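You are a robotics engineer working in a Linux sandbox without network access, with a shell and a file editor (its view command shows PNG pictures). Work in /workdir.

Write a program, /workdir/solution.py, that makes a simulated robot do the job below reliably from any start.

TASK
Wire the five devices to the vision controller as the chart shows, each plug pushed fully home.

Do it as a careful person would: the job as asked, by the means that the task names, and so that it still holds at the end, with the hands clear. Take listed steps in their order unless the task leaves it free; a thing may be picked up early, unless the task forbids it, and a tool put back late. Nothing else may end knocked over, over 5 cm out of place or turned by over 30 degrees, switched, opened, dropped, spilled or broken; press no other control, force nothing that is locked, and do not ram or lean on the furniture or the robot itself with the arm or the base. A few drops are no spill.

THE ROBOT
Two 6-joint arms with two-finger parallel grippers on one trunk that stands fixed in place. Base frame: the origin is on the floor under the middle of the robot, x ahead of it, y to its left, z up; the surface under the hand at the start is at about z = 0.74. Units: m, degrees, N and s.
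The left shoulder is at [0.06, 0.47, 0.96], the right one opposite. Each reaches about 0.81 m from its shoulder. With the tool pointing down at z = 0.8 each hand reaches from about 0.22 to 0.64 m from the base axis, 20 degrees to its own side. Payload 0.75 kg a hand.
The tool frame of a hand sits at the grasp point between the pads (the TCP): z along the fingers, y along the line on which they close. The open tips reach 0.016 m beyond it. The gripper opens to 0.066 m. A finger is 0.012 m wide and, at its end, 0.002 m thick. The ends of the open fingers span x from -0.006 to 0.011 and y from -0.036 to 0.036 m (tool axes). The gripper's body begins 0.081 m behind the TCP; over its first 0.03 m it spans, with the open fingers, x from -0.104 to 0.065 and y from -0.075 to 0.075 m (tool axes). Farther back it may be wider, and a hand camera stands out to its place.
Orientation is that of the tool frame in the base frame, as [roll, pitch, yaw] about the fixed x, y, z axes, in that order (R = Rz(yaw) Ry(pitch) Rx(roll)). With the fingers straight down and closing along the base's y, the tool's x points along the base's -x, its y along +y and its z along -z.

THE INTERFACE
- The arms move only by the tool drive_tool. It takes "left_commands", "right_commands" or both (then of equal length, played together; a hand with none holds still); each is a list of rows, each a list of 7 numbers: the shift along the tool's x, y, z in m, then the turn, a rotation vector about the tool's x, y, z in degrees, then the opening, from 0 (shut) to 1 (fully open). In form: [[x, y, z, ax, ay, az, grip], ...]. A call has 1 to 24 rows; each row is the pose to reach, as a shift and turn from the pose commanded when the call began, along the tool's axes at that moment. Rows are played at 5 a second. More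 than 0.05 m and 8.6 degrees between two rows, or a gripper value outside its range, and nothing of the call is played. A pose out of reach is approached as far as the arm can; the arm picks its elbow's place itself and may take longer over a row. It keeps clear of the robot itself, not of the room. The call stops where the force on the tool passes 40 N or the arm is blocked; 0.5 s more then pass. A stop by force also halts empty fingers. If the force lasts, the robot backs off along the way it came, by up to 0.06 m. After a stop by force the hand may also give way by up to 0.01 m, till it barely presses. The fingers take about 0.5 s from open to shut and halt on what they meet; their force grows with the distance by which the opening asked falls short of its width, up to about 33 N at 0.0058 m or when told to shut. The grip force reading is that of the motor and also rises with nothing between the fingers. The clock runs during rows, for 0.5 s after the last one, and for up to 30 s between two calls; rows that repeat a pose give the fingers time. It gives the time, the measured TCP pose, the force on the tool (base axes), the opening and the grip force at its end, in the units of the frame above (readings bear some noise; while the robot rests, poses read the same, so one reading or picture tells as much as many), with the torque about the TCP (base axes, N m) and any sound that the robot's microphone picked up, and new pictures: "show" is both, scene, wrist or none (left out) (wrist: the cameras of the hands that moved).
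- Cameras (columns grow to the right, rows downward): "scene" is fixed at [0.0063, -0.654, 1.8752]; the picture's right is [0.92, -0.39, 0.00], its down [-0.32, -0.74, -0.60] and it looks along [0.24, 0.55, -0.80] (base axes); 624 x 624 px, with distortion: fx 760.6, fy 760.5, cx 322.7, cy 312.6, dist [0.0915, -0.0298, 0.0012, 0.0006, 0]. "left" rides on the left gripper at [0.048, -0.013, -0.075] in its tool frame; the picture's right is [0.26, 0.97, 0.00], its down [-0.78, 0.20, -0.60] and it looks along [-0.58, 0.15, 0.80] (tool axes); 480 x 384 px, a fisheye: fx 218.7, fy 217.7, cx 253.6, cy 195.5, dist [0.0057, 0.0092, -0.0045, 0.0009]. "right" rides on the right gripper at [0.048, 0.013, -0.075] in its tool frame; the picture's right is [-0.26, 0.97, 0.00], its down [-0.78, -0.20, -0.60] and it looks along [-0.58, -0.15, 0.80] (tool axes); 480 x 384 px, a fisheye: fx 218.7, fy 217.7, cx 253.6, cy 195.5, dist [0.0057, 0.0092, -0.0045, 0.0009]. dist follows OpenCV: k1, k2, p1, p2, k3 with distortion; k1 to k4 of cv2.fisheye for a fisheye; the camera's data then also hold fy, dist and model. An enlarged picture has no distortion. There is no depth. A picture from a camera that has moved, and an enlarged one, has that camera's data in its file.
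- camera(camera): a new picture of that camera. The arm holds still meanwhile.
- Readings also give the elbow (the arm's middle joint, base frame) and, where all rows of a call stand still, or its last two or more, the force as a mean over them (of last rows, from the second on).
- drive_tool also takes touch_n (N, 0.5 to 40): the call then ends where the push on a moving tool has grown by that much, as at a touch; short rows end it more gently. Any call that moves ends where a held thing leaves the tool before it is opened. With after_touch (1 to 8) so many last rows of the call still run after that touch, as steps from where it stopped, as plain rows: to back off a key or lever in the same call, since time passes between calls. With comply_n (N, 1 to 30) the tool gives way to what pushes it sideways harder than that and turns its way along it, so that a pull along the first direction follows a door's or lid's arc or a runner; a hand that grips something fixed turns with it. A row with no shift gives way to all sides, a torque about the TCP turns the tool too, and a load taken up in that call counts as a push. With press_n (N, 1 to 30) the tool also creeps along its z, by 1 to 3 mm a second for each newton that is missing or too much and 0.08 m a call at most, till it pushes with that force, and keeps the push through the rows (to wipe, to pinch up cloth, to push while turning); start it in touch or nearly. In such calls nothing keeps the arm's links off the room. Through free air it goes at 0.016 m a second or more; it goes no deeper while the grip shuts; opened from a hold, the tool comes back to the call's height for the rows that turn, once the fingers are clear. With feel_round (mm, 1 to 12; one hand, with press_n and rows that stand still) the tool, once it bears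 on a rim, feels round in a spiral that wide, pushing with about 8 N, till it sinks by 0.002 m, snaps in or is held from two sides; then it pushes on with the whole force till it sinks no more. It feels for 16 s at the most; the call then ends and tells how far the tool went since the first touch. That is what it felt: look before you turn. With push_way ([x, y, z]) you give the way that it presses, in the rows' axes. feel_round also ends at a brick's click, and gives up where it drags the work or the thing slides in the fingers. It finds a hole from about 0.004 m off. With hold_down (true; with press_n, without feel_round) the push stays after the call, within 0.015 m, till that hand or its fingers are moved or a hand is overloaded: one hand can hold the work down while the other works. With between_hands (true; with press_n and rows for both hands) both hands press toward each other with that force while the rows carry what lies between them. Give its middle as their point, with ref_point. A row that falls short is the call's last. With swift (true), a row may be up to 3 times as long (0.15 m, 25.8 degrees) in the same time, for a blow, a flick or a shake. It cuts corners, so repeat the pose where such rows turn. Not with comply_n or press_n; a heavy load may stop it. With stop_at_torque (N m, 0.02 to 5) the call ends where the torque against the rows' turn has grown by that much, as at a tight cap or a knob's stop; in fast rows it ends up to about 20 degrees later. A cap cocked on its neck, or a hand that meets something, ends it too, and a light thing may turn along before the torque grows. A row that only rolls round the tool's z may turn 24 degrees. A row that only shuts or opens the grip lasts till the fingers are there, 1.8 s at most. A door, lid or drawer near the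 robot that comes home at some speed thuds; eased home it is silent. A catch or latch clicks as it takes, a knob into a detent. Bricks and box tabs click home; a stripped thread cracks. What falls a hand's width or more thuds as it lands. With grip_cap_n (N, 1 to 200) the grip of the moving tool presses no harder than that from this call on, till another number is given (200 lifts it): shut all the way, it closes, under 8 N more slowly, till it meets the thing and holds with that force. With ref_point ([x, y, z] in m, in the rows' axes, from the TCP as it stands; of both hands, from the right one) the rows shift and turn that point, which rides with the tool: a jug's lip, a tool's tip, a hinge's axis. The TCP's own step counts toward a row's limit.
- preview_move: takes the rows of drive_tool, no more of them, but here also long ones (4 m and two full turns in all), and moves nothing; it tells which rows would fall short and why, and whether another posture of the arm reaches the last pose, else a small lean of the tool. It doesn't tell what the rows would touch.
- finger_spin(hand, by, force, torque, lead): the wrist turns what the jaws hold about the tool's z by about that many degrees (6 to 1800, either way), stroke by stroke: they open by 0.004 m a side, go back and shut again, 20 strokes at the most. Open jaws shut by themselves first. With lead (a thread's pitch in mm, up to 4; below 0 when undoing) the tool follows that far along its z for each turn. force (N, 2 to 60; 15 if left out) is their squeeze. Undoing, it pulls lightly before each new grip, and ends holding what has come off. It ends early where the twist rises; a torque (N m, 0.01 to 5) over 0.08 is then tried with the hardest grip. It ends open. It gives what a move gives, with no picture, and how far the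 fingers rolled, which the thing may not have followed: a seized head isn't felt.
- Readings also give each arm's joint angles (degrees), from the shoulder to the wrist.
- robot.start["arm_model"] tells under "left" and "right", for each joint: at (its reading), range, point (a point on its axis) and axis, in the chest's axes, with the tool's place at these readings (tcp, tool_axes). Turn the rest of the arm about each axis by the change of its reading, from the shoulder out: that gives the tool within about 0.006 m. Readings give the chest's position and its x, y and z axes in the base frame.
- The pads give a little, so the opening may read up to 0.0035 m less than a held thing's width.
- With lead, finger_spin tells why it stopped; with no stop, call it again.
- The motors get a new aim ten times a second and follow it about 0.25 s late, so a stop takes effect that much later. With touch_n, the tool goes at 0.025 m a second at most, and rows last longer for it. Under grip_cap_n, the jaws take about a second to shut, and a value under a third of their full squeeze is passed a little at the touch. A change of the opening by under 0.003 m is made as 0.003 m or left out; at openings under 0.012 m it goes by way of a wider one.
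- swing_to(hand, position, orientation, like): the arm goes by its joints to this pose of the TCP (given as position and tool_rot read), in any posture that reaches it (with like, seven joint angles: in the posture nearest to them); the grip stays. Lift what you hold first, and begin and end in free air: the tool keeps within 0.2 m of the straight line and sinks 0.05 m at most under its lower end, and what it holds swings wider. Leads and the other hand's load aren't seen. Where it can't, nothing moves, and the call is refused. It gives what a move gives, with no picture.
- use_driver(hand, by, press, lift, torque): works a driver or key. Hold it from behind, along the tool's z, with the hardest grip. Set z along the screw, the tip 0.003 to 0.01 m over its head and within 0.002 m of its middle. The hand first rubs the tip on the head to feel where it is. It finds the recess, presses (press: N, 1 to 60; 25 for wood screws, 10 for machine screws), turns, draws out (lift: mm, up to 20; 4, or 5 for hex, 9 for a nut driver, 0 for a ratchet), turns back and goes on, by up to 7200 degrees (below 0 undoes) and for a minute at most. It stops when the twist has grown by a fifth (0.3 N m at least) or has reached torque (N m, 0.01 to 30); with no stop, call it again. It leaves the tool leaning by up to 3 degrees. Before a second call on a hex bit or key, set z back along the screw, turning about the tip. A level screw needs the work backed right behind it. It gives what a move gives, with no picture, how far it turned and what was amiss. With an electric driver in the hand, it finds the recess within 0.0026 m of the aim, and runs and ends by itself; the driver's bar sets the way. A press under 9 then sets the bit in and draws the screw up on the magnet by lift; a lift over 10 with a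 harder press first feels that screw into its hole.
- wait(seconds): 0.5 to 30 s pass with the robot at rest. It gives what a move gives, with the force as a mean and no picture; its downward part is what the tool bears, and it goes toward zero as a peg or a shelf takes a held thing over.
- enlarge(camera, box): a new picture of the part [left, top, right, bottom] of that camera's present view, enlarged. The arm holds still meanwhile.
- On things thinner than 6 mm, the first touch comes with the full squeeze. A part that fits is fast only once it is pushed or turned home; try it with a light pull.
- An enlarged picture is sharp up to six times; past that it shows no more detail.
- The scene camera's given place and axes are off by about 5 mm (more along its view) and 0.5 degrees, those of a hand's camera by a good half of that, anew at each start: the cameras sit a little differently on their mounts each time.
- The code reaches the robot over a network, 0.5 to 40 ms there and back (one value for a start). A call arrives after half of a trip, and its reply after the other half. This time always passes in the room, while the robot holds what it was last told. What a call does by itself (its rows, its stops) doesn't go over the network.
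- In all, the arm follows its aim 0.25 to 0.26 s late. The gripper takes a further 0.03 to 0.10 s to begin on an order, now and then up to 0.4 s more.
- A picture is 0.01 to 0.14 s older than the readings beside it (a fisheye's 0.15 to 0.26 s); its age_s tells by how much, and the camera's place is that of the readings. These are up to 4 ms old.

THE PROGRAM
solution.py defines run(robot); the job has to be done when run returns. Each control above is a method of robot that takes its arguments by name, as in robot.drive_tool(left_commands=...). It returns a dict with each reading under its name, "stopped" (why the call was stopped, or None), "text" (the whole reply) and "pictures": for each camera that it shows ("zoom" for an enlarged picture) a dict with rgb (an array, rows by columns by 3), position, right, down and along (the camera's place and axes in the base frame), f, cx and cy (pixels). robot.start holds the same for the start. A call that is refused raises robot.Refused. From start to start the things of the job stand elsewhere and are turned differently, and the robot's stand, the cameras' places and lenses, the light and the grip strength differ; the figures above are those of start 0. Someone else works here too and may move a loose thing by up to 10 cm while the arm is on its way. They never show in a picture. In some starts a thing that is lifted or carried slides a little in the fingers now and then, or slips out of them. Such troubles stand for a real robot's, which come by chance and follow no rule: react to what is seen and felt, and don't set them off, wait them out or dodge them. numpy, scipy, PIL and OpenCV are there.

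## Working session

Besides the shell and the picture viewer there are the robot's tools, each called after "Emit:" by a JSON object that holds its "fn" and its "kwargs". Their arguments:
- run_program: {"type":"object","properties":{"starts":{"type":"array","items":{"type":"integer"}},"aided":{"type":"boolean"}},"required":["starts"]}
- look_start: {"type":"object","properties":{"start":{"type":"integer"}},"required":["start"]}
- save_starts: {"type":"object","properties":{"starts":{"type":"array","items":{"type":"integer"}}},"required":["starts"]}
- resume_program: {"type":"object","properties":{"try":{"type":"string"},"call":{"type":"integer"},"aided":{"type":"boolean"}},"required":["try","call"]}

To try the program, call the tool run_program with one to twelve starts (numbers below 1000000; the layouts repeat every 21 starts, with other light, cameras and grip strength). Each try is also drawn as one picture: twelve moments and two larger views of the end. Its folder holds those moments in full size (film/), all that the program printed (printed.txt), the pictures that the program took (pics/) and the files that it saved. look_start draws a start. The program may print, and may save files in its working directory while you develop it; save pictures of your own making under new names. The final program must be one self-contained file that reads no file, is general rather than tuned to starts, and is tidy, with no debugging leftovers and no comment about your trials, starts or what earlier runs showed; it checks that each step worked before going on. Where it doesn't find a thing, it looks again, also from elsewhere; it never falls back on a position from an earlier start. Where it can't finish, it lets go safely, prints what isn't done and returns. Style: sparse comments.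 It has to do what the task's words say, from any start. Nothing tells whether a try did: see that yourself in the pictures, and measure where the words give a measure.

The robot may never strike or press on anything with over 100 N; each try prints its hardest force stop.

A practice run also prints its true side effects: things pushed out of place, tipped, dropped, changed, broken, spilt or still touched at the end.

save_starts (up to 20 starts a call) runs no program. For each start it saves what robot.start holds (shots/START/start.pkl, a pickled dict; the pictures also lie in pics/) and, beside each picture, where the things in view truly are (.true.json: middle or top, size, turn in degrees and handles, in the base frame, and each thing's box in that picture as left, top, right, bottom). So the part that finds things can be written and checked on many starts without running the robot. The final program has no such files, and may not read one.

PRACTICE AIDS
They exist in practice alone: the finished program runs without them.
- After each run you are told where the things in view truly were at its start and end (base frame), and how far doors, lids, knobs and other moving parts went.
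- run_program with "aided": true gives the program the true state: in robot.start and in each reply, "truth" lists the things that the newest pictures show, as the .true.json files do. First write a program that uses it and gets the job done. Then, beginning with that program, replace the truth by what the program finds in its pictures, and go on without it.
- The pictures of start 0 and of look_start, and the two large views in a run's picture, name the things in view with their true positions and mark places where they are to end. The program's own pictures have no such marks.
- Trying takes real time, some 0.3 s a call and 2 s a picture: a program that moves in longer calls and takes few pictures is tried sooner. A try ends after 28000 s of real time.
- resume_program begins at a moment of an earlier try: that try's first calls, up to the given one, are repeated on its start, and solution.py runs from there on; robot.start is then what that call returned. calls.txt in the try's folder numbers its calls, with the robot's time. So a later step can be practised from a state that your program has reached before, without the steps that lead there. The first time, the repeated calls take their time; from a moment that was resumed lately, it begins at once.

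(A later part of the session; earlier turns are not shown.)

View /workdir/view/b.png

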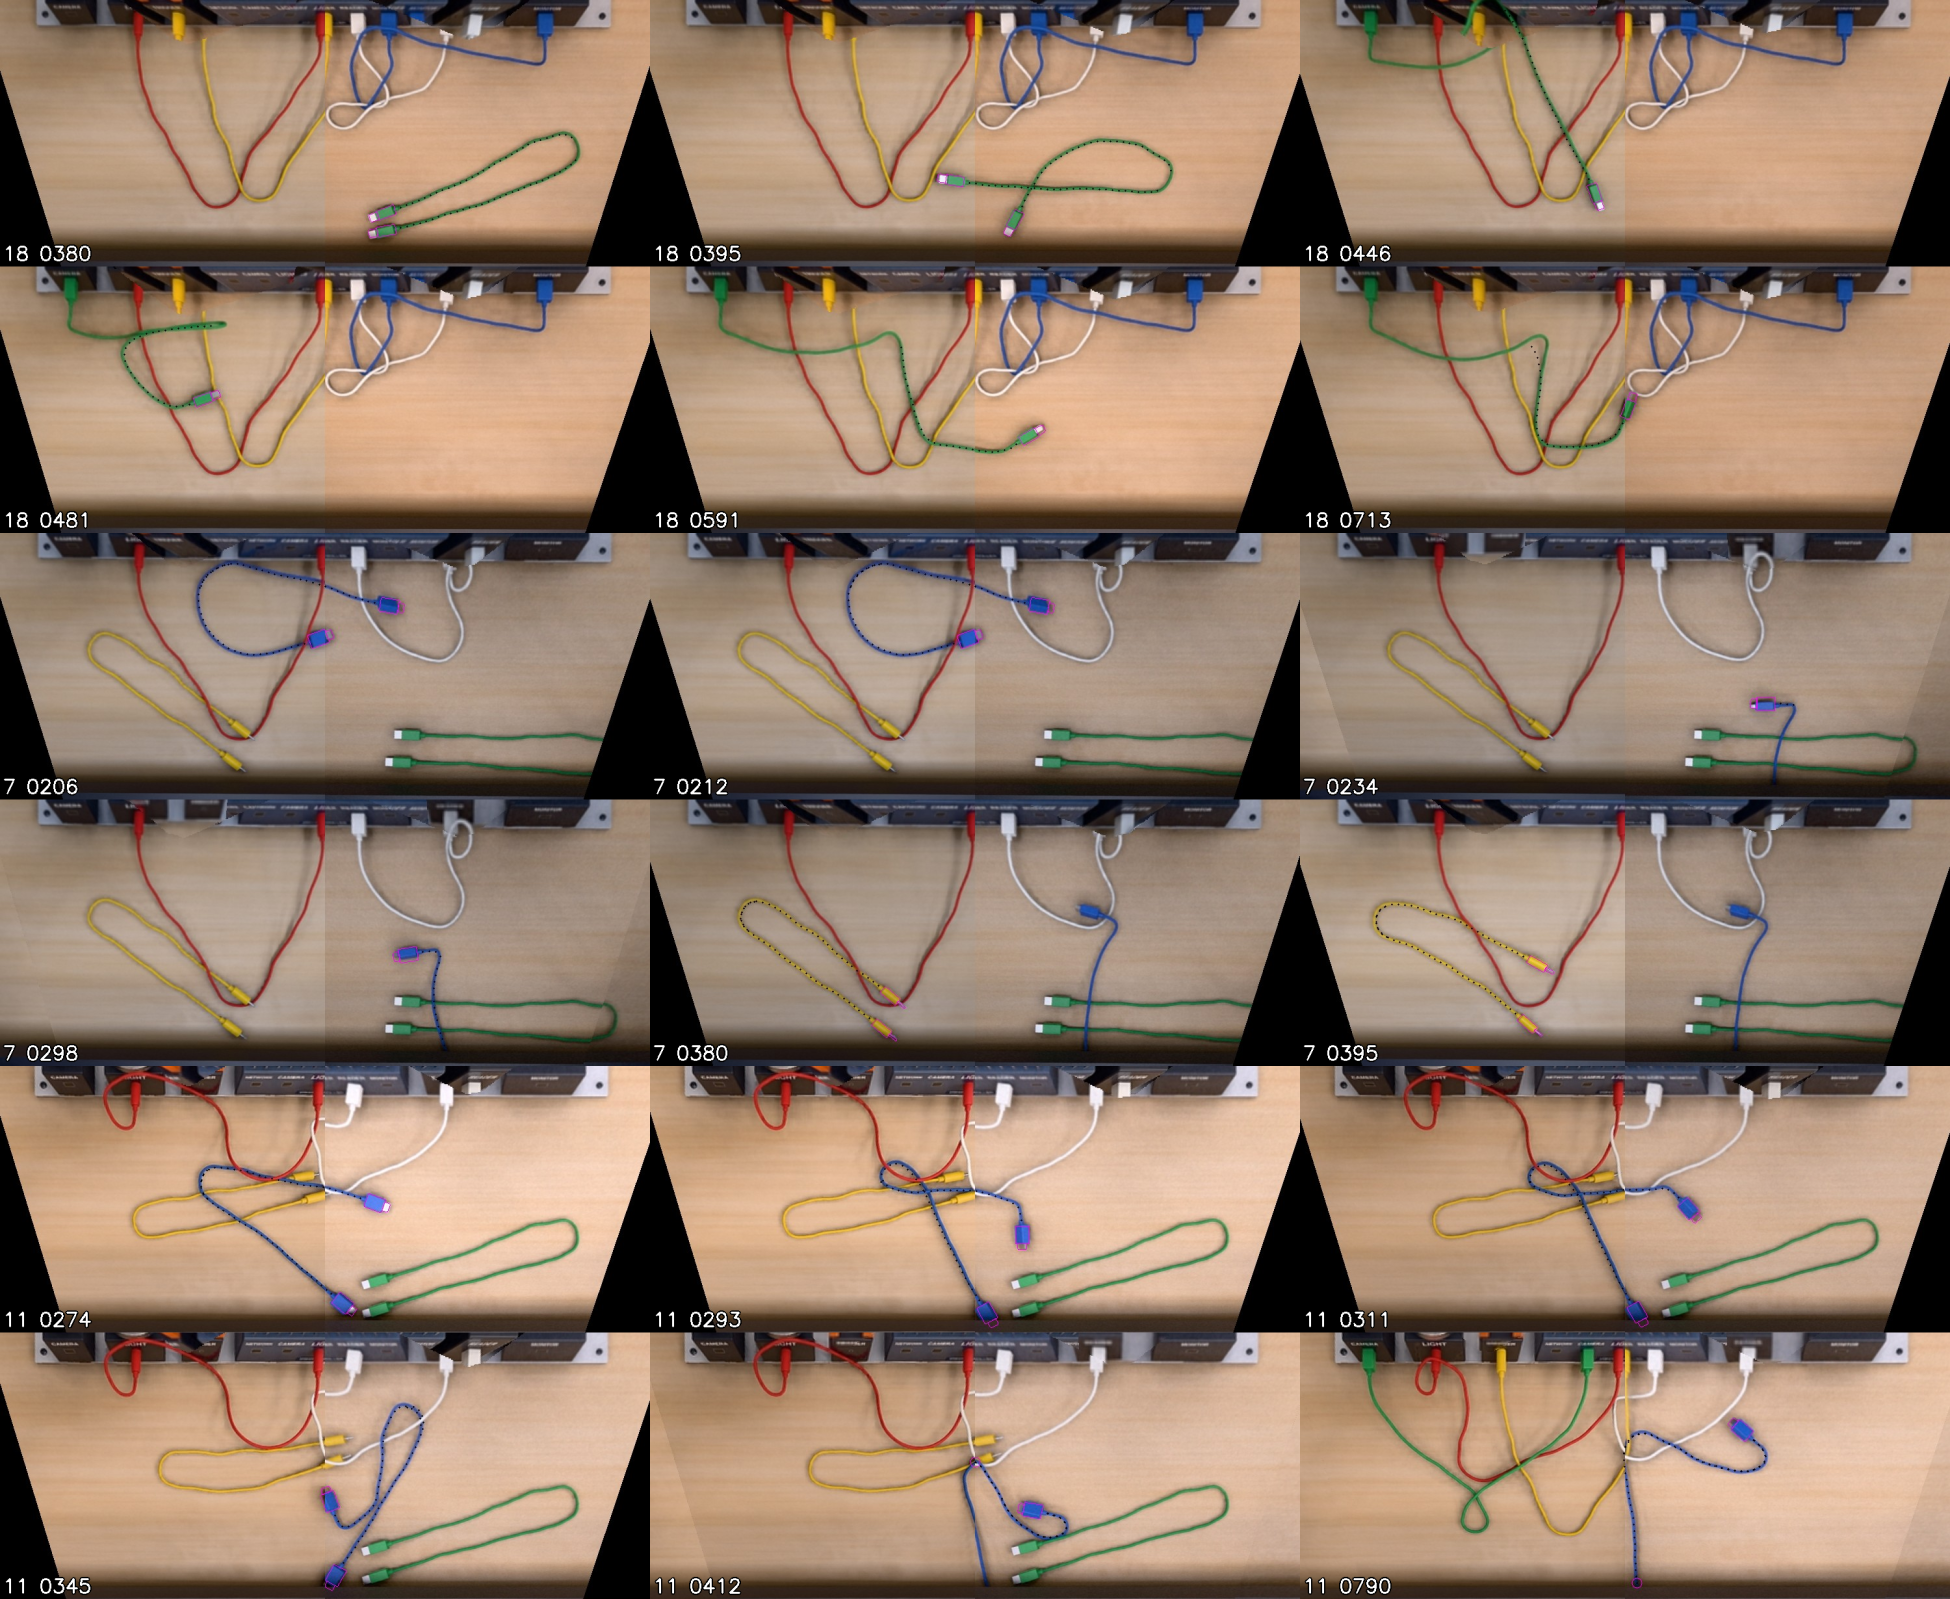

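View /workdir/view/a.png

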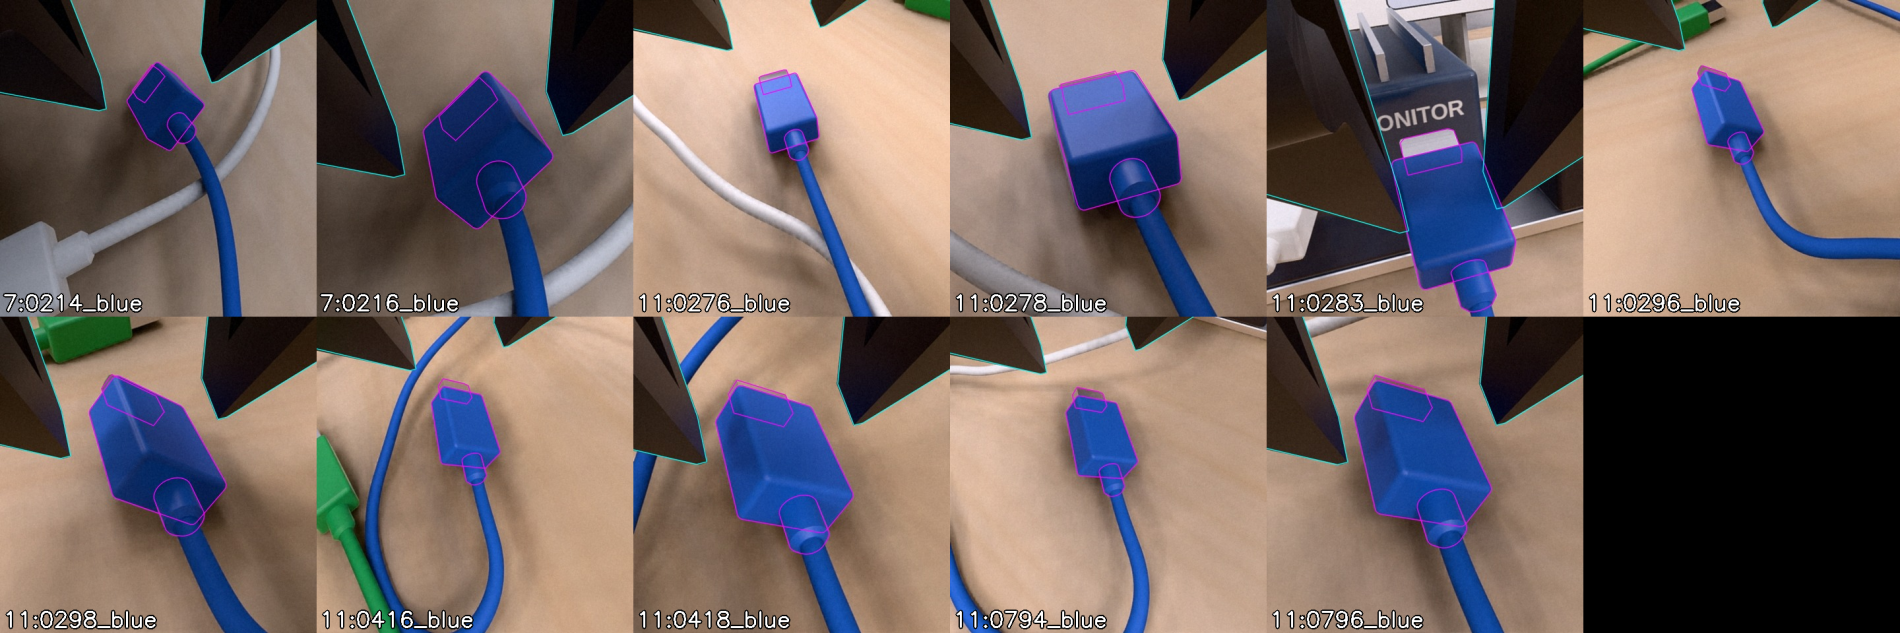

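```bash
cd /workdir && wc -l src/*.py && cat src/50_arm.py
```

```text
  152 src/10_geometry.py
   24 src/20_glyphs.py
  160 src/21_face.py
  197 src/30_plugs.py
   50 src/40_space.py
  178 src/50_arm.py
  168 src/60_cell.py
  163 src/65_table.py
  398 src/70_plugging.py
  369 src/80_job.py
 1859 total


# ---------------------------------------------------------------- the arms

STIFFNESS = np.array([60.0, 265, 280, 75, 190, 30])


def jacobian(hand, q, point):
    """How a point of the tool moves with each joint."""
    return np.array([place(forward(hand, q + k * 1e-6), point) - place(forward(hand, q), point) for k in np.eye(6)]).T / 1e-6


def trail(hand, q, way):
    """How far the joints rest behind their command after going that way: sag, and friction that grows with the load."""
    elbow, wrist, tool = links(hand, q)
    outward = turn(2, q[0])[:3, 0]
    moment = np.cross(place(tool, [0, 0, -0.106]) - wrist[:3, 3], [0, 0, -1])
    at_elbow = moment @ elbow[:3, 1] + 1.22 * (wrist - elbow)[:3, 3] @ outward
    at_shoulder = at_elbow + 1.85 * (elbow[:3, 3] - shoulder(hand)) @ outward
    load = np.array([0, at_shoulder, at_elbow, moment @ wrist[:3, 2], moment @ wrist[:3, 1], 0])
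    friction = np.array([0.106, 0.122, 0.305, 0.092, 0.145, 0.16]) + np.abs(load) * [0, 0.97, 0.19, 0, 0, 0]
    return (way * friction - load * [0, 1.55, 1.3, 5.0, 2.9, 0]) * DEG


def sweep(hand, q0, q1, step):
    """Postures from q0 to q1, no farther apart than a row may be."""
    n = int(np.abs(q1 - q0).max() / (7 * DEG)) + 1
    while True:
        path = [q0 + (q1 - q0) * i / n for i in range(n + 1)]
        poses = [forward(hand, q) for q in path]
        d = np.array([untwist(inv(A) @ B) for A, B in zip(poses, poses[1:])])
        over = max(np.linalg.norm(d[:, :3], axis=1).max() / step, np.linalg.norm(d[:, 3:], axis=1).max() / (7 * DEG))
        if over <= 1:
            return path[1:]
        n = int(n * over) + 1


class Arm:
    """One arm. Poses are those of the true tool; the readings differ from them by calibrated joint offsets."""

    def __init__(self, cell, hand):
        self.cell, self.hand = cell, hand
        self.offsets, self.bias, self.fix, self.outlook = np.zeros(6), np.zeros(6), np.eye(4), np.eye(4)
        start = cell.robot.start
        self.note(start)
        self.command, self.opening, self.adrift, self.parked = self.read, self.width, True, False
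        self.lens = Picture(start['pictures'][hand])
        self.mount = self.rated_mount = inv(self.read) @ self.lens.pose
        self.wood = np.array([200.0, 165, 125])

    def note(self, reply):
        h = self.hand
        self.width, self.force = reply[h + '_width'], np.array(reply[h + '_contact_force'])
        self.q = np.radians(np.delete(reply[h + '_joint angles'], 2)) * np.where([1, 0, 0, 1, 0, 1], -SIDE[h], 1)
        self.reading(frame(Rotation.from_euler('xyz', reply[h + '_tool_rot'], degrees=True).as_matrix(), reply[h + '_position']))

    def reading(self, T):
        self.read, q = T, joints(self.hand, T)
        if q is not None and np.abs(q - self.q).max() < 5 * DEG:
            self.q = q

    def model(self, q, offsets=None):
        return forward(self.hand, q + (self.offsets if offsets is None else offsets))

    @property
    def pose(self):
        return self.fix @ self.model(self.q)

    @property
    def camera(self):
        return self.pose @ self.mount

    def posture(self, T):
        """The readings at which the true tool is at T."""
        q = joints(self.hand, inv(self.fix) @ T)
        return None if q is None else q - self.offsets

    def play(self, poses, opening=None, **options):
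        self.opening = self.opening if opening is None else opening
        self.parked, grip = False, float(np.clip(self.opening / 0.066, 0, 1))
        for i in range(0, len(poses), 24):
            steps = [untwist(inv(self.command) @ T) * np.repeat([1, 1 / DEG], 3) for T in poses[i:i + 24]]
            reply = self.cell.call('drive_tool', **{self.hand + '_commands': [[*map(float, s), grip] for s in steps]}, **options)
            self.command = poses[i:i + 24][-1]
            if reply['stopped'] or any('out of reach' in key for key in reply):
                log('STOP', self.hand, reply['stopped'], [(k, v) for k, v in reply.items() if 'out of reach' in k])  #D
                self.drift()
                return False
        return True

    def drift(self):
        """After a stop the command is only known to be one at which the arm rests where it is."""
        self.command, self.adrift = forward(self.hand, self.q + trail(self.hand, self.q, 0)), True

    def follow(self, postures, hold=1, step=0.03, torque=0.0, way=None, learn=0.6, **options):
        """Goes through the postures, commanded ahead by what the joints trail and by what a load bends them."""
        start = joints(self.hand, self.command)
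        corners, last = [self.q if start is None else start], self.q
        self.bias = self.bias * min(1, np.exp(0.2 - np.abs(postures[-1] - last).max() / (15 * DEG)))
        for q in postures:
            going = np.clip((q - last) / (0.03 * DEG), -1, 1) if way is None else way
            corners.append(q + self.bias + trail(self.hand, q, going) + torque / STIFFNESS)
            last = q
        path = [q for a, b in zip(corners, corners[1:]) for q in sweep(self.hand, a, b, step)]
        done = self.play([forward(self.hand, q) for q in path + path[-1:] * hold], **options)
        if done and np.linalg.norm((self.read - forward(self.hand, last))[:3, 3]) < 8 * MM:
            self.bias = np.clip(self.bias + learn * (last - self.q), -DEG, DEG)
        return done

    def run_up(self, start, T):
        """Comes to T from about start with every joint running one way, so that friction acts alike each time."""
        first, goal = self.posture(start), self.posture(T)
        if first is None or goal is None:
            return None
        way = np.where(goal < first, -1, 1)
        first = goal - way * np.maximum(np.abs(goal - first), 0.5 * DEG)
        self.follow([first, first, goal], step=0.006, learn=0.9)
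        return way

    def move(self, *poses, **options):
        postures = [self.posture(T) for T in poses]
        return all(q is not None for q in postures) and self.follow(postures, **options)

    def grip(self, opening, rows=1):
        return self.play([self.command] * rows, opening)

    def anchor(self):
        """Sets the command outright, since a stop leaves it unknown."""
        q = joints(self.hand, self.command)
        if self.adrift and q is not None:
            angles = Rotation.from_matrix(self.command[:3, :3]).as_euler('xyz', degrees=True)
            like = np.insert(np.degrees(q) * np.where([1, 0, 0, 1, 0, 1], -SIDE[self.hand], 1), 2, 0)
            try:
                self.cell.call('swing_to', hand=self.hand, position=self.command[:3, 3].tolist(),
                               orientation=angles.tolist(), like=like.tolist())
                self.adrift = False
            except self.cell.robot.Refused:
                log('REFUSED swing')  #D
                pass

    def look(self, at=None, size=120):
        """The whole fisheye picture, or an enlarged one round a point of the room."""
        if at is None:
            pic = Picture(self.cell.call('camera', camera=self.hand)['pictures'][self.hand])
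        else:
            middle, size = self.lens.project(place(inv(self.camera), at)), np.array(size)
            corner = np.clip(middle - size / 2, 0, np.array(self.lens.gray.shape[::-1]) - size).astype(int)
            box = [int(v) for v in (*corner, *(corner + size))]
            pic = Picture(self.cell.call('enlarge', camera=self.hand, box=box)['pictures']['zoom'])
        self.reading(pic.pose @ inv(self.rated_mount))
        return pic

    def finger_covers(self, pic):
        return [hull(pic, inv(self.mount), finger)[1] for finger in fingers(self.width)]

    def find_mount(self, pic):
        """Where the camera sits on the hand, from the fingertips' outline against the table."""
        def outline(T):
            X, uv, normal, part = silhouette(pic, T, fingers(self.width), spacing=4 if pic.fisheye else 8)
            keep = X[:, 2] > -0.022
            return X[keep], uv[keep], normal[keep], part[keep]

        self.wood = wood_colour(pic, self.wood)
        best = 0, None
        for guess in (self.mount, self.rated_mount):
            T, _, share = fit_outline(pic, inv(guess), spread(0.004, 0.3 * DEG), outline, lambda v: likeness(v, 'dark', self.wood),
                                      (12, 8, 5, 3, 3) if pic.fisheye else (24, 16, 8, 4, 3))
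            best = max(best, (share, inv(T)), key=lambda b: b[0])
        if best[0] > 0.5:
            self.mount = best[1]
        log('mount', self.hand, best[0], inv(self.rated_mount) @ self.mount, self.wood)  #D
        return best[0]


def wood_colour(pic, default):
    r, g, b = pic.rgb[::4, ::4].reshape(-1, 3).T.astype(float)
    wood = (r > 90) & (r > 1.05 * g) & (r < 1.45 * g) & (g > 1.05 * b) & (g < 1.7 * b)
    return np.median([r[wood], g[wood], b[wood]], axis=1) if wood.mean() > 0.08 else default
```

```bash
cd /workdir && cat src/70_plugging.py
```

```text
# ---------------------------------------------------------------- finding, picking and laying plugs

HOVER = 0.05
SPARE = 0.009
LIFT = 0.004


def grasp(shape, pitch, lean=0.0, back=0.016):
    """The tool's pose in the frame of a plug or a cord that lies on the table."""
    T = shift(-back) @ tool_axes(pitch, 0, lean) @ frame(None, -PAD)
    lowest = place(T, np.concatenate(fingers(shape.width + SPARE)))[:, 2].min()
    return shift(z=max(0, 0.5 * MM - shape.height / 2 - lowest)) @ T


def above(T, height):
    """The tool raised in the plane of its pads."""
    y = T[:3, 1]
    return frame(None, height * unit([0, 0, 1] - y[2] * y)) @ T


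def strain(q):
    return 10.0 if ease(q) <= 0 else 2 * np.exp(-ease(q) / (8 * DEG))


def squared(held):
    """The pose that the closing pads give a plug: midway between them and square to them."""
    x = unit(held[:3, 0] * [1, 0, 1])
    y = np.array([0, np.sign(held[1, 1]), 0])
    return frame(np.c_[x, y, np.cross(x, y)], held[:3, 3] * [1, 0, 1])


def about(kind, R):
    return frame(None, kind.middle) @ R @ frame(None, -kind.middle)


def flat(P, kind):
    return level(P @ frame(None, kind.middle)) @ frame(None, -kind.middle)


def roll_of(P):
    return np.arctan2(P[2, 1], P[2, 2])


def fit_plug(arm, pic, kind, P, prior, reaches=(16, 8, 5, 3, 3)):
    """A plug's pose from its outline, and the share of the outline that was seen."""
    T, _, share = fit_outline(pic, inv(arm.camera) @ P, prior, plug_outline(pic, kind, arm.finger_covers(pic)),
                              lambda v: likeness(v, kind.colour, arm.wood), reaches)
    return arm.camera @ T, share


def fit_lying(arm, pic, kind, P):
    """The same for a plug on the table, which its cord may have rolled or tilted."""
    def fit(roll, tilt, slack):
        guess = shift(z=0.012 * np.sin(tilt) + np.sin(roll) ** 2 * (kind.width - kind.height) / 2) @ P
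        Q, share = fit_plug(arm, pic, kind, guess @ about(kind, turn(1, tilt) @ turn(0, roll)),
                            spread(0.004, np.array([slack, slack, 8]) * DEG), (16, 10, 6, 4, 3, 3))
        return Q, share - 0.02 * (roll != 0) - 0.02 * (tilt != 0)

    fits = [fit(roll * DEG, 0, 7) for roll in ([0] if kind.round else [0, 90])]
    if max(share for _, share in fits) < 0.85:
        rolls = [0] if kind.round else [0, 30, -30, 60, -60, 90]
        fits += [fit(roll * DEG, tilt * DEG, 15) for roll in rolls for tilt in (0, 18)]
    Q, share = max(fits, key=lambda f: f[1])
    show_plug(arm, pic, kind, Q)  #D
    log('lying', [round(float(f[1]), 2) for f in fits[:2]], share, lie(Q))  #D
    return Q, share


class Handle:
    """A place to take a loose end by: its plug or boot, `back` behind the front and `lift` higher than usual, or its cord."""

    def __init__(self, end, at, shape, back=0.0, lift=0.0, along=0.0):
        self.end, self.at, self.shape, self.back, self.lift, self.along = end, at, shape, back, lift, along
        self.point, self.style, self.body = place(at, [-back, 0, 0]), (shape, lift), shape is end.kind

    def tool(self, pitch, lean):
        return shift(z=self.lift) @ grasp(self.shape, pitch, lean, self.back)

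    def leans(self):
        """The sideways leans at which both fingers still get down beside it."""
        depth = self.shape.height - self.lift - (0.0015 if self.shape.round else 0.0055)
        most = np.arcsin(depth / (self.shape.width + SPARE)) if self.body else (45 if self.shape is BOOT else 25) * DEG
        return [a for a in np.array([0, 10, -10, 20, -20, 30, -30, 40, -40]) * DEG if abs(a) <= most]

    def share(self, low, high, half, z):
        return self.end.clutter(place(self.at, table_grid((low, -half), (high, half + 1e-4), half / 8, z - self.at[2, 3])))

    def hindrance(self, heights):
        """The share of the fingers' way down that other leads take up, which may hang at these heights."""
        low, high, half = -self.back - 0.008, -self.back + 0.008, self.shape.width / 2
        floor = max(TABLE, self.at[2, 3] - 0.008)
        levels = [(half - MM, floor + self.shape.height)] + [(half + 0.007, z) for z in heights if z > floor]
        if self.lift:
            return max(self.share(low, high, *level) for level in levels)
        strand = any(abs(i * CORD_STEP - self.along) > 0.03 and np.linalg.norm((F[:3, 3] - self.point)[:2]) < half + 0.011
                     for i, F in enumerate(self.end.cord))
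        return max(0.15 * strand, *(self.share(low, high, *level) for level in levels + [(half + 0.007, floor + CORD_RADIUS)]))

    def covered(self):
        """Whether something lies across the plug ahead of the fingers."""
        return self.shape is CORD or self.share(-self.back, self.end.kind.tip, 0.004, TABLE + self.shape.height) > 0.06

    def tows(self):
        """Whether the plug trails over the table instead of coming up with the hand."""
        return self.along > 0.06 or not self.end.seen

    def forward(self):
        """1 where the handle's x points to the plug, else -1."""
        return np.sign(self.at[:3, 0] @ self.end.cord[int(self.along / CORD_STEP)][:3, 0]) if self.shape is CORD else 1


class Bench(Cell):
    """The loose ends on the table."""

    def __init__(self, robot):
        super().__init__(robot)
        self.failed, self.phantoms, self.steps, self.rolls = [], [], dict.fromkeys(KINDS, 0), 0

    def seats(self, kind):
        return [self.socket(y) for y, k in self.seated.items() if k is kind]

    def overlook(self, y, opening=0.0):
        for arm in self.arms.values():
            self.park(arm)
            if opening:
                arm.grip(opening, rows=2)
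        return [View(arm, arm.look([0.33, y * SIDE[arm.hand], TABLE], (210, 180)), self.rig) for arm in self.arms.values()]

    def loose_ends(self, kind):
        """Looks over the table for the ends of this lead that aren't plugged in."""
        seats, views, found = self.seats(kind), [], []
        for y, opening in ((0.17, 0), (0.42, 0.066)):
            for view in self.overlook(y, opening):
                views.append(view)
                found += [(score - 0.3 * abs(P[1, 3] - view.eye[1]), P, view) for score, P in view.plugs(kind, seats)
                          if score > 0.5 + 0.15 * sum(apart(P, Q, kind) < 0.012 for Q in self.phantoms)]
            found = distinct(found, kind)[:2 - len(seats)]
            if sum(f[0] > 0.6 for f in found) == 2 - len(seats):
                break
        ends = [End(kind, sorted(views, key=lambda v: v is not view), P) for _, P, view in found]
        if len(ends) + len(seats) < 2:
            ends += self.hidden_end(kind, views, [end.plug for end in ends] + seats)
        show_table(self, views, ends)  #D
        log('ends', kind.colour, *['%.2f' % f[0] for f in found], *[(e.seen, fmt(lie(e.plug)[[0, 1, 5]]), len(e.cord)) for e in ends])  #D
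        return ends

    def hidden_end(self, kind, views, plugs):
        """Follows the cord from a known plug, or else from where it shows best, to where it goes out of sight."""
        if plugs:
            boot = place(plugs[0], [-kind.length - 0.006, 0, 0])
            views = sorted(views, key=lambda v: abs(v.eye[1] - boot[1]))
            starts = [(views[0].ground(views[0].pixels(boot), CORD_Z), heading(plugs[0]) + np.pi)]
        else:
            grid = table_grid((0.2, -0.6), (self.rig[0, 3] - 0.02, 0.6), 2 * MM, CORD_Z)
            seen = cv2.blur(look_up(views, [view.colours[kind.colour] for view in views], grid), (3, 3))
            starts = [(grid[np.unravel_index(seen.argmax(), seen.shape)], a) for a in np.arange(6) * 60 * DEG]
        cord = max((trace(views, kind.colour, *start, kind.reach, 0.05) for start in starts), key=len)
        cord = [F @ turn(2, np.pi) for F in cord[::-1]]
        return [End(kind, views, cord[0], cord)] if len(cord) > 12 else []

    def handles(self, end):
        """The places by which this end can be taken, each with a cost."""
        kind, handles = end.kind, []
        if end.seen:
            handles += [(cost, Handle(end, level(end.plug), kind, back * MM, lift))
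                        for cost, back, lift in ((0, 16, 0), (0.6, 21, 0), (1, 11, 0), (1.5, 16, LIFT), (2, 23, LIFT), (2, 9, LIFT))]
            handles.append((2.5, Handle(end, level(end.plug), BOOT, kind.length + 0.01)))
        for i in range(3, min(len(end.cord), 70), 2):
            handles += [(3 + 0.12 * i + k / 3, Handle(end, end.cord[i] @ turn(2, k * np.pi), CORD, along=i * CORD_STEP)) for k in (0, 1)]
        costs = []
        for cost, handle in handles:
            hindrance = self.hindrance(handle)
            misses = [np.linalg.norm(handle.point - point) for style, point in self.failed if style == handle.style]
            handle.clear = hindrance < 0.06 + self.daring(kind)
            cost += 40 * hindrance + 2 * (not handle.clear) + sum(4 * (d < 0.007) + 1.0 * (d < 0.02) for d in misses)
            costs.append((cost, handle))
        return costs

    def hindrance(self, handle):
        """How much is in the fingers' way, counting cords that hang down from their sockets."""
        x, y, _ = place(inv(self.rig), handle.point)
        hanging = 0.045 * ramp(x, -0.19, -0.06) * any(abs(y - seat) < 0.03 - 0.5 * x for seat in self.seated)
        return handle.hindrance(TABLE + np.arange(0.012, hanging, 0.008))

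    def daring(self, kind):
        """The longer a lead has resisted, the more may be in the way."""
        return 0.015 * max(0, self.steps[kind.colour] - 5)

    def is_free(self, handle):
        log('hindrance', handle.back, self.hindrance(handle))  #D
        return self.hindrance(handle) < 0.08 + self.daring(handle.end.kind)

    def can_pick(self, arm, T, width):
        return all(self.reaches(arm, above(T, z), width + SPARE) for z in (0, HOVER))

    def easiest(self, handle, choices):
        """Of these choices (cost, arm, pitch, lean, ...), the cheapest with which the handle can be reached."""
        options = []
        for cost, arm, pitch, lean, *rest in choices:
            T = handle.at @ handle.tool(pitch, lean)
            q = arm.posture(T)
            if ease(q) > 0:
                options.append((cost + strain(q), T, arm, pitch, lean, *rest))
        options.sort(key=lambda o: o[0])
        return next(((o[0], *o[2:]) for o in options if self.can_pick(o[2], o[1], handle.shape.width)), None)

    def find_plug(self, arm, view, handle):
        """The handle as it shows from just above, if the plug is still there and clear."""
        kind, P = handle.end.kind, handle.at
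        middle = place(P, kind.middle)[:2]
        found = [Q for _, Q in view.plugs(kind, self.seats(kind), middle - 0.035, middle + 0.035)
                 if apart(P, Q, kind) < 0.025 and abs(wrap(heading(Q) - heading(P))) < 35 * DEG]
        P, share = fit_lying(arm, view.pic, kind, (found + [P])[0])
        if share < (0.35 if found else 0.6):
            log('gone')  #D
            self.phantoms.append(handle.at)
            return None
        end = End(kind, [view], P)
        for back in [handle.back] + [0.016, 0.021] * handle.body:
            seen = Handle(end, flat(P, kind), handle.shape, back, handle.lift)
            if self.is_free(seen):
                return seen
        log('blocked')  #D
        show('blocked', view.pic, mask=end.images[0])  #D
        return None

    def find_cord(self, views, handle):
        """The handle as it shows from two places just above, if the cord is still there and clear."""
        kind, across = handle.end.kind, np.arange(-4, 4.1, 0.5) * MM
        profile = np.where(np.abs(across) < CORD_RADIUS, 1 / 9, -0.5 / 8)
        line = np.stack(np.meshgrid(np.arange(-10, 11, 5) * MM, across, 0.0, indexing='ij'), -1).reshape(-1, 3)
        ys, zs = np.meshgrid(np.arange(-20, 20.1, 0.5) * MM, np.arange(-6, 40) * MM)
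        spots, best = np.c_[0 * ys.ravel(), ys.ravel(), zs.ravel()], (0.3, None)
        for yaw in np.arange(-40, 41, 5) * DEG:
            X = place(handle.at, spots[:, None] + place(turn(2, yaw), line))
            score = sum(view.read(view.colours[kind.colour], X).reshape(len(spots), 5, -1).mean(1) @ profile for view in views) / 2
            score -= 10 * np.abs(spots[:, 1]) + 3 * np.abs(spots[:, 2]) + 0.2 * abs(yaw)
            if score.max() > best[0] and score.max() > 0.45:
                best = score.max(), handle.at @ frame(None, spots[score.argmax()]) @ turn(2, yaw)
        F = best[1]
        if F is None:
            log('gone')  #D
            show('nocord', views[0].pic)  #D
            return None
        log('cord', best[0], lie(inv(handle.at) @ F))  #D
        show('cord', views[0].pic, (views[0].back @ F, [CORD.body]))  #D
        piece = [F @ shift(x) for x in np.arange(-3, 4) * CORD_STEP]
        seen = Handle(End(kind, views[:1], F @ shift(0.2), piece), F, CORD, along=0.015)
        if not self.is_free(seen): log('blocked')  #D
        return seen if self.is_free(seen) else None

    def inspect(self, arm, handle, pitch, lean):
        """Goes to just above the handle and finds it again."""
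        T, opening = above(handle.at @ handle.tool(pitch, lean), HOVER), handle.shape.width + SPARE
        if not any(self.travel(arm, T, opening, step=0.048) for _ in range(2)):
            return None
        view = View(arm, arm.look(handle.point, 160), self.rig)
        if handle.shape is not CORD:
            return self.find_plug(arm, view, handle)
        for aside in np.array([0.028, -0.028, 0.018, -0.018]) * -SIDE[arm.hand]:
            if self.reaches(arm, T @ shift(0, aside), opening):
                arm.move(T @ shift(0, aside))
                break
        return self.find_cord([view, View(arm, arm.look(handle.point, 160), self.rig)], handle)

    def pick(self, arm, handle, pitch, lean):
        """Takes hold of the handle; returns it as found, its frame in the tool and whether it is upright, or None."""
        seen, shape, kind = self.inspect(arm, handle, pitch, lean), handle.shape, handle.end.kind
        if seen is None:
            return None
        F, G = seen.at, seen.tool(pitch, lean)
        if not self.reaches(arm, shift(z=max(0, (handle.at - F)[2, 3])) @ F @ G, shape.width + SPARE, -0.002):
            log('cannot reach')  #D
            return None
        arm.move(above(F @ G, 0.016), step=0.02)
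        if shape is CORD:
            P, G = F, shift(z=-2 * MM) @ above(G, -np.clip(F[2, 3] - CORD_Z, 0, 0.006))
        else:
            pic = arm.look(place(F, kind.middle), 120)
            P, share = fit_lying(arm, pic, kind, F)
            keep('close', arm, pic, kind, P)  #D
            if share < 0.35:
                log('gone')  #D
                return None
            F = flat(P, kind)
        arm.move(F @ G, step=0.008, learn=0)
        log('down', lie(arm.pose)[:3] - lie(F @ G)[:3], arm.force)  #D
        sink = SPARE / (2 if handle.body else 1) * abs(np.sin(lean))
        if (arm.pose - F @ G)[2, 3] < (0.005 if handle.body else 0.008) and arm.play([shift(z=-sink) @ arm.command] * 3, 0):
            log('grip', arm.width * 1000)  #D
            if not handle.body and 0.0013 < arm.width < shape.width + (0.009 if shape is BOOT else 0.002):
                return seen, inv(arm.pose) @ P, True
            if handle.body and -0.0033 < arm.width - kind.height < (0.002 if kind.round else np.hypot(kind.width, kind.height) - MM - kind.height):
                upright = kind.round or abs(np.sin(roll_of(P))) < 0.5 and -0.003 < arm.width - kind.width < 0.001
                if not upright: log('ROLLED')  #D
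                return seen, squared(inv(arm.pose) @ P @ turn(0, -roll_of(P))), upright
        show('badgrip', arm.look(handle.point, 120))  #D
        self.let_go(arm, shape)
        return None

    def let_go(self, arm, shape):
        arm.grip(max(arm.width, shape.width) + SPARE, rows=2)
        arm.move(above(arm.pose, 0.03) @ shift(z=-0.015), step=0.015, hold=0, learn=0)

    def spots(self, z):
        return table_grid((0.27, -0.48), (self.rig[0, 3] - 0.09, 0.561), 0.015, z).reshape(-1, 3)

    def carried(self, handle):
        """Where a plug that comes up with the hand would stay put: (cost, its pose, the handle's)."""
        P, anchor = level(handle.end.plug), handle.end.behind(handle.along + 0.16)
        drawn, hold = P[:3, 3] - anchor, inv(P) @ handle.at
        for X in self.spots(P[2, 3]):
            way, far = X - anchor, np.linalg.norm(X - P[:3, 3])
            swing = wrap(np.arctan2(way[1], way[0]) - np.arctan2(drawn[1], drawn[0]))
            cost = 3 * far + 0.7 * abs(swing) + 15 * max(0, np.linalg.norm(drawn) - np.linalg.norm(way))
            for a in np.array([0, -20, 20] if far > 0.03 else []) * DEG:
                Z = frame(None, X) @ turn(2, heading(P) + swing + a)
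                yield cost + 0.7 * abs(a), Z, Z @ hold

    def towed(self, handle):
        """The same for a plug that trails behind the hand."""
        end, back = handle.end, turn(2, np.pi * (handle.forward() < 0))
        trailing = handle.along + (0.036 if end.seen else max(0.08, end.kind.reach - len(end.cord) * CORD_STEP))
        for X in self.spots(CORD_Z):
            way = end.plug[:3, 3] - X
            if np.linalg.norm(way) > handle.along + 0.08:
                F = frame(None, X) @ turn(2, np.arctan2(way[1], way[0]))
                Z = F @ shift(trailing)
                cost = 1 + 2 * np.linalg.norm(X - handle.point) + 12 * max(0, trailing + 0.04 - np.linalg.norm(way))
                yield cost + 15 * min(0.15, max(0, 0.26 - Z[0, 3])), Z, F @ back

    def resting_place(self, arm, handle, held, takers, other, stretch=False):
        """Where to lay a held end so that it lies free, on its side of the other end, for a hand that serves its socket."""
        end, kind = handle.end, handle.end.kind
        seats, side = [S[:3, 3] for S in self.seats(kind)], SIDE[takers[0][1].hand]
        tether = (kind.reach - 0.06 if end.seen else len(end.cord) * CORD_STEP - 0.02) - handle.along
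        failed = np.array([point for _, point in self.failed] + [np.zeros(3)])
        places = []
        for cost, Z, F in self.towed(handle) if handle.tows() else self.carried(handle):
            X = Z[:3, 3]
            cost += (5 if handle.tows() else 20) * max(0, 0.08 - side * X[1])
            cost += 15 * np.clip(0.3 - X[0], 0, 0.04) + 0.5 * min(4, np.sum(np.linalg.norm(failed - X, axis=1) < 0.06))
            if other and other.seen:
                cost += min(4, 60 * max(0, 0.03 - np.sign(end.offside(other, end.plug[:3, 3])) * end.offside(other, X)))
                cost += 10 * max(0, np.linalg.norm(X - other.plug[:3, 3]) - 0.28) + 10 * end.endangers(other, X)
            cost += sum(10 * stretch * max(0, tether - 0.1 - np.linalg.norm(X - S)) for S in seats)
            if all(np.linalg.norm(F[:3, 3] - S) < tether for S in seats):
                places.append((cost, Z, F @ inv(held)))
        best, footprint = (30, None), table_grid((-0.04, -0.02), (0.013, 0.0201), 0.002, 0)
        for cost, Z, T in sorted(places, key=lambda p: p[0]):
            if cost > best[0]:
                break
            cost += strain(arm.posture(T)) / 2
            if end.seen and cost < best[0]:
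                cost += 30 * end.clutter(place(shift(z=CORD_Z - Z[2, 3]) @ Z, footprint), 0.03)
            for a in () if handle.tows() else (-15 * DEG, 15 * DEG):
                if cost < best[0]:
                    cost += min(strain(taker.posture(Z @ turn(2, a) @ grasp(kind, pitch))) for _, taker, pitch, _ in takers[:3]) / 3
            if cost < best[0] and self.can_pick(arm, T, handle.shape.width):
                best = cost, T
        return best

    def rolled_over(self, arm, kind, held, T):
        """The pose over T from which a plug on its side drops upright, one way round and the other in turn."""
        self.rolls += 1
        for angle in np.array([55, 45, -55, -45, 35, -35]) * DEG * (-1) ** self.rolls:
            for z in (0.008, 0.016, 0.024):
                R = shift(z=z) @ T @ held @ turn(0, angle) @ inv(held)
                if self.can_pick(arm, R, kind.width):
                    log('rolling', angle / DEG, z)  #D
                    return R
        return shift(z=0.005) @ T

    def hoisting(self, arm, handle):
        """Poses that draw a hanging end back onto the table: up in an arc round the seated plug, and down to one side."""
        kind, grip, poses = handle.end.kind, handle.point, []
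        pivot = ([place(S, [-0.04, 0, 0]) for S in self.seats(kind)] + [np.array([self.rig[0, 3] - 0.04, grip[1], SOCKET_Z])])[0]
        radius, azimuth = np.linalg.norm((grip - pivot)[:2]) - 0.015, np.arctan2(*(grip - pivot)[1::-1])
        swing = wrap(np.pi + np.sign(DEVICES[kind.device]) * 60 * DEG - azimuth)
        for rise, share in ((15, 0), (35, 0), (55, 0), (72, 0), (88, 0.5), (65, 1), (42, 1), (20, 1), (-5, 1)):
            X = pivot + radius * (turn(2, azimuth + share * swing) @ turn(1, -rise * DEG))[:3, 0]
            bearing = turn(2, np.arctan2(*(X - shoulder(arm.hand))[1::-1]))
            upright = turn(2, heading(handle.at) + share * swing) @ grasp(CORD, 0, 0, 0)
            choices = [(frame(None, X) @ bearing @ turn(1, -tilt) @ inv(bearing) @ upright, tilt) for tilt in np.arange(0, 61, 10) * DEG]
            choices = [(strain(arm.posture(T)) + tilt, T) for T, tilt in choices if self.reaches(arm, T, CORD.width + SPARE)]
            poses += [min(choices, key=lambda c: c[0])[1]] if choices else []
        return poses

    def lay(self, arm, shape, T):
        """Lays what the hand holds down with the tool at T."""
        for _ in range(2):
            if arm.width > 0.001 and self.travel(arm, shift(z=0.025) @ T, step=0.025):
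                arm.move(shift(z=MM) @ T, step=0.008, learn=0)
                break
        log('lay', lie(T), arm.width * 1000)  #D
        self.let_go(arm, shape)
```

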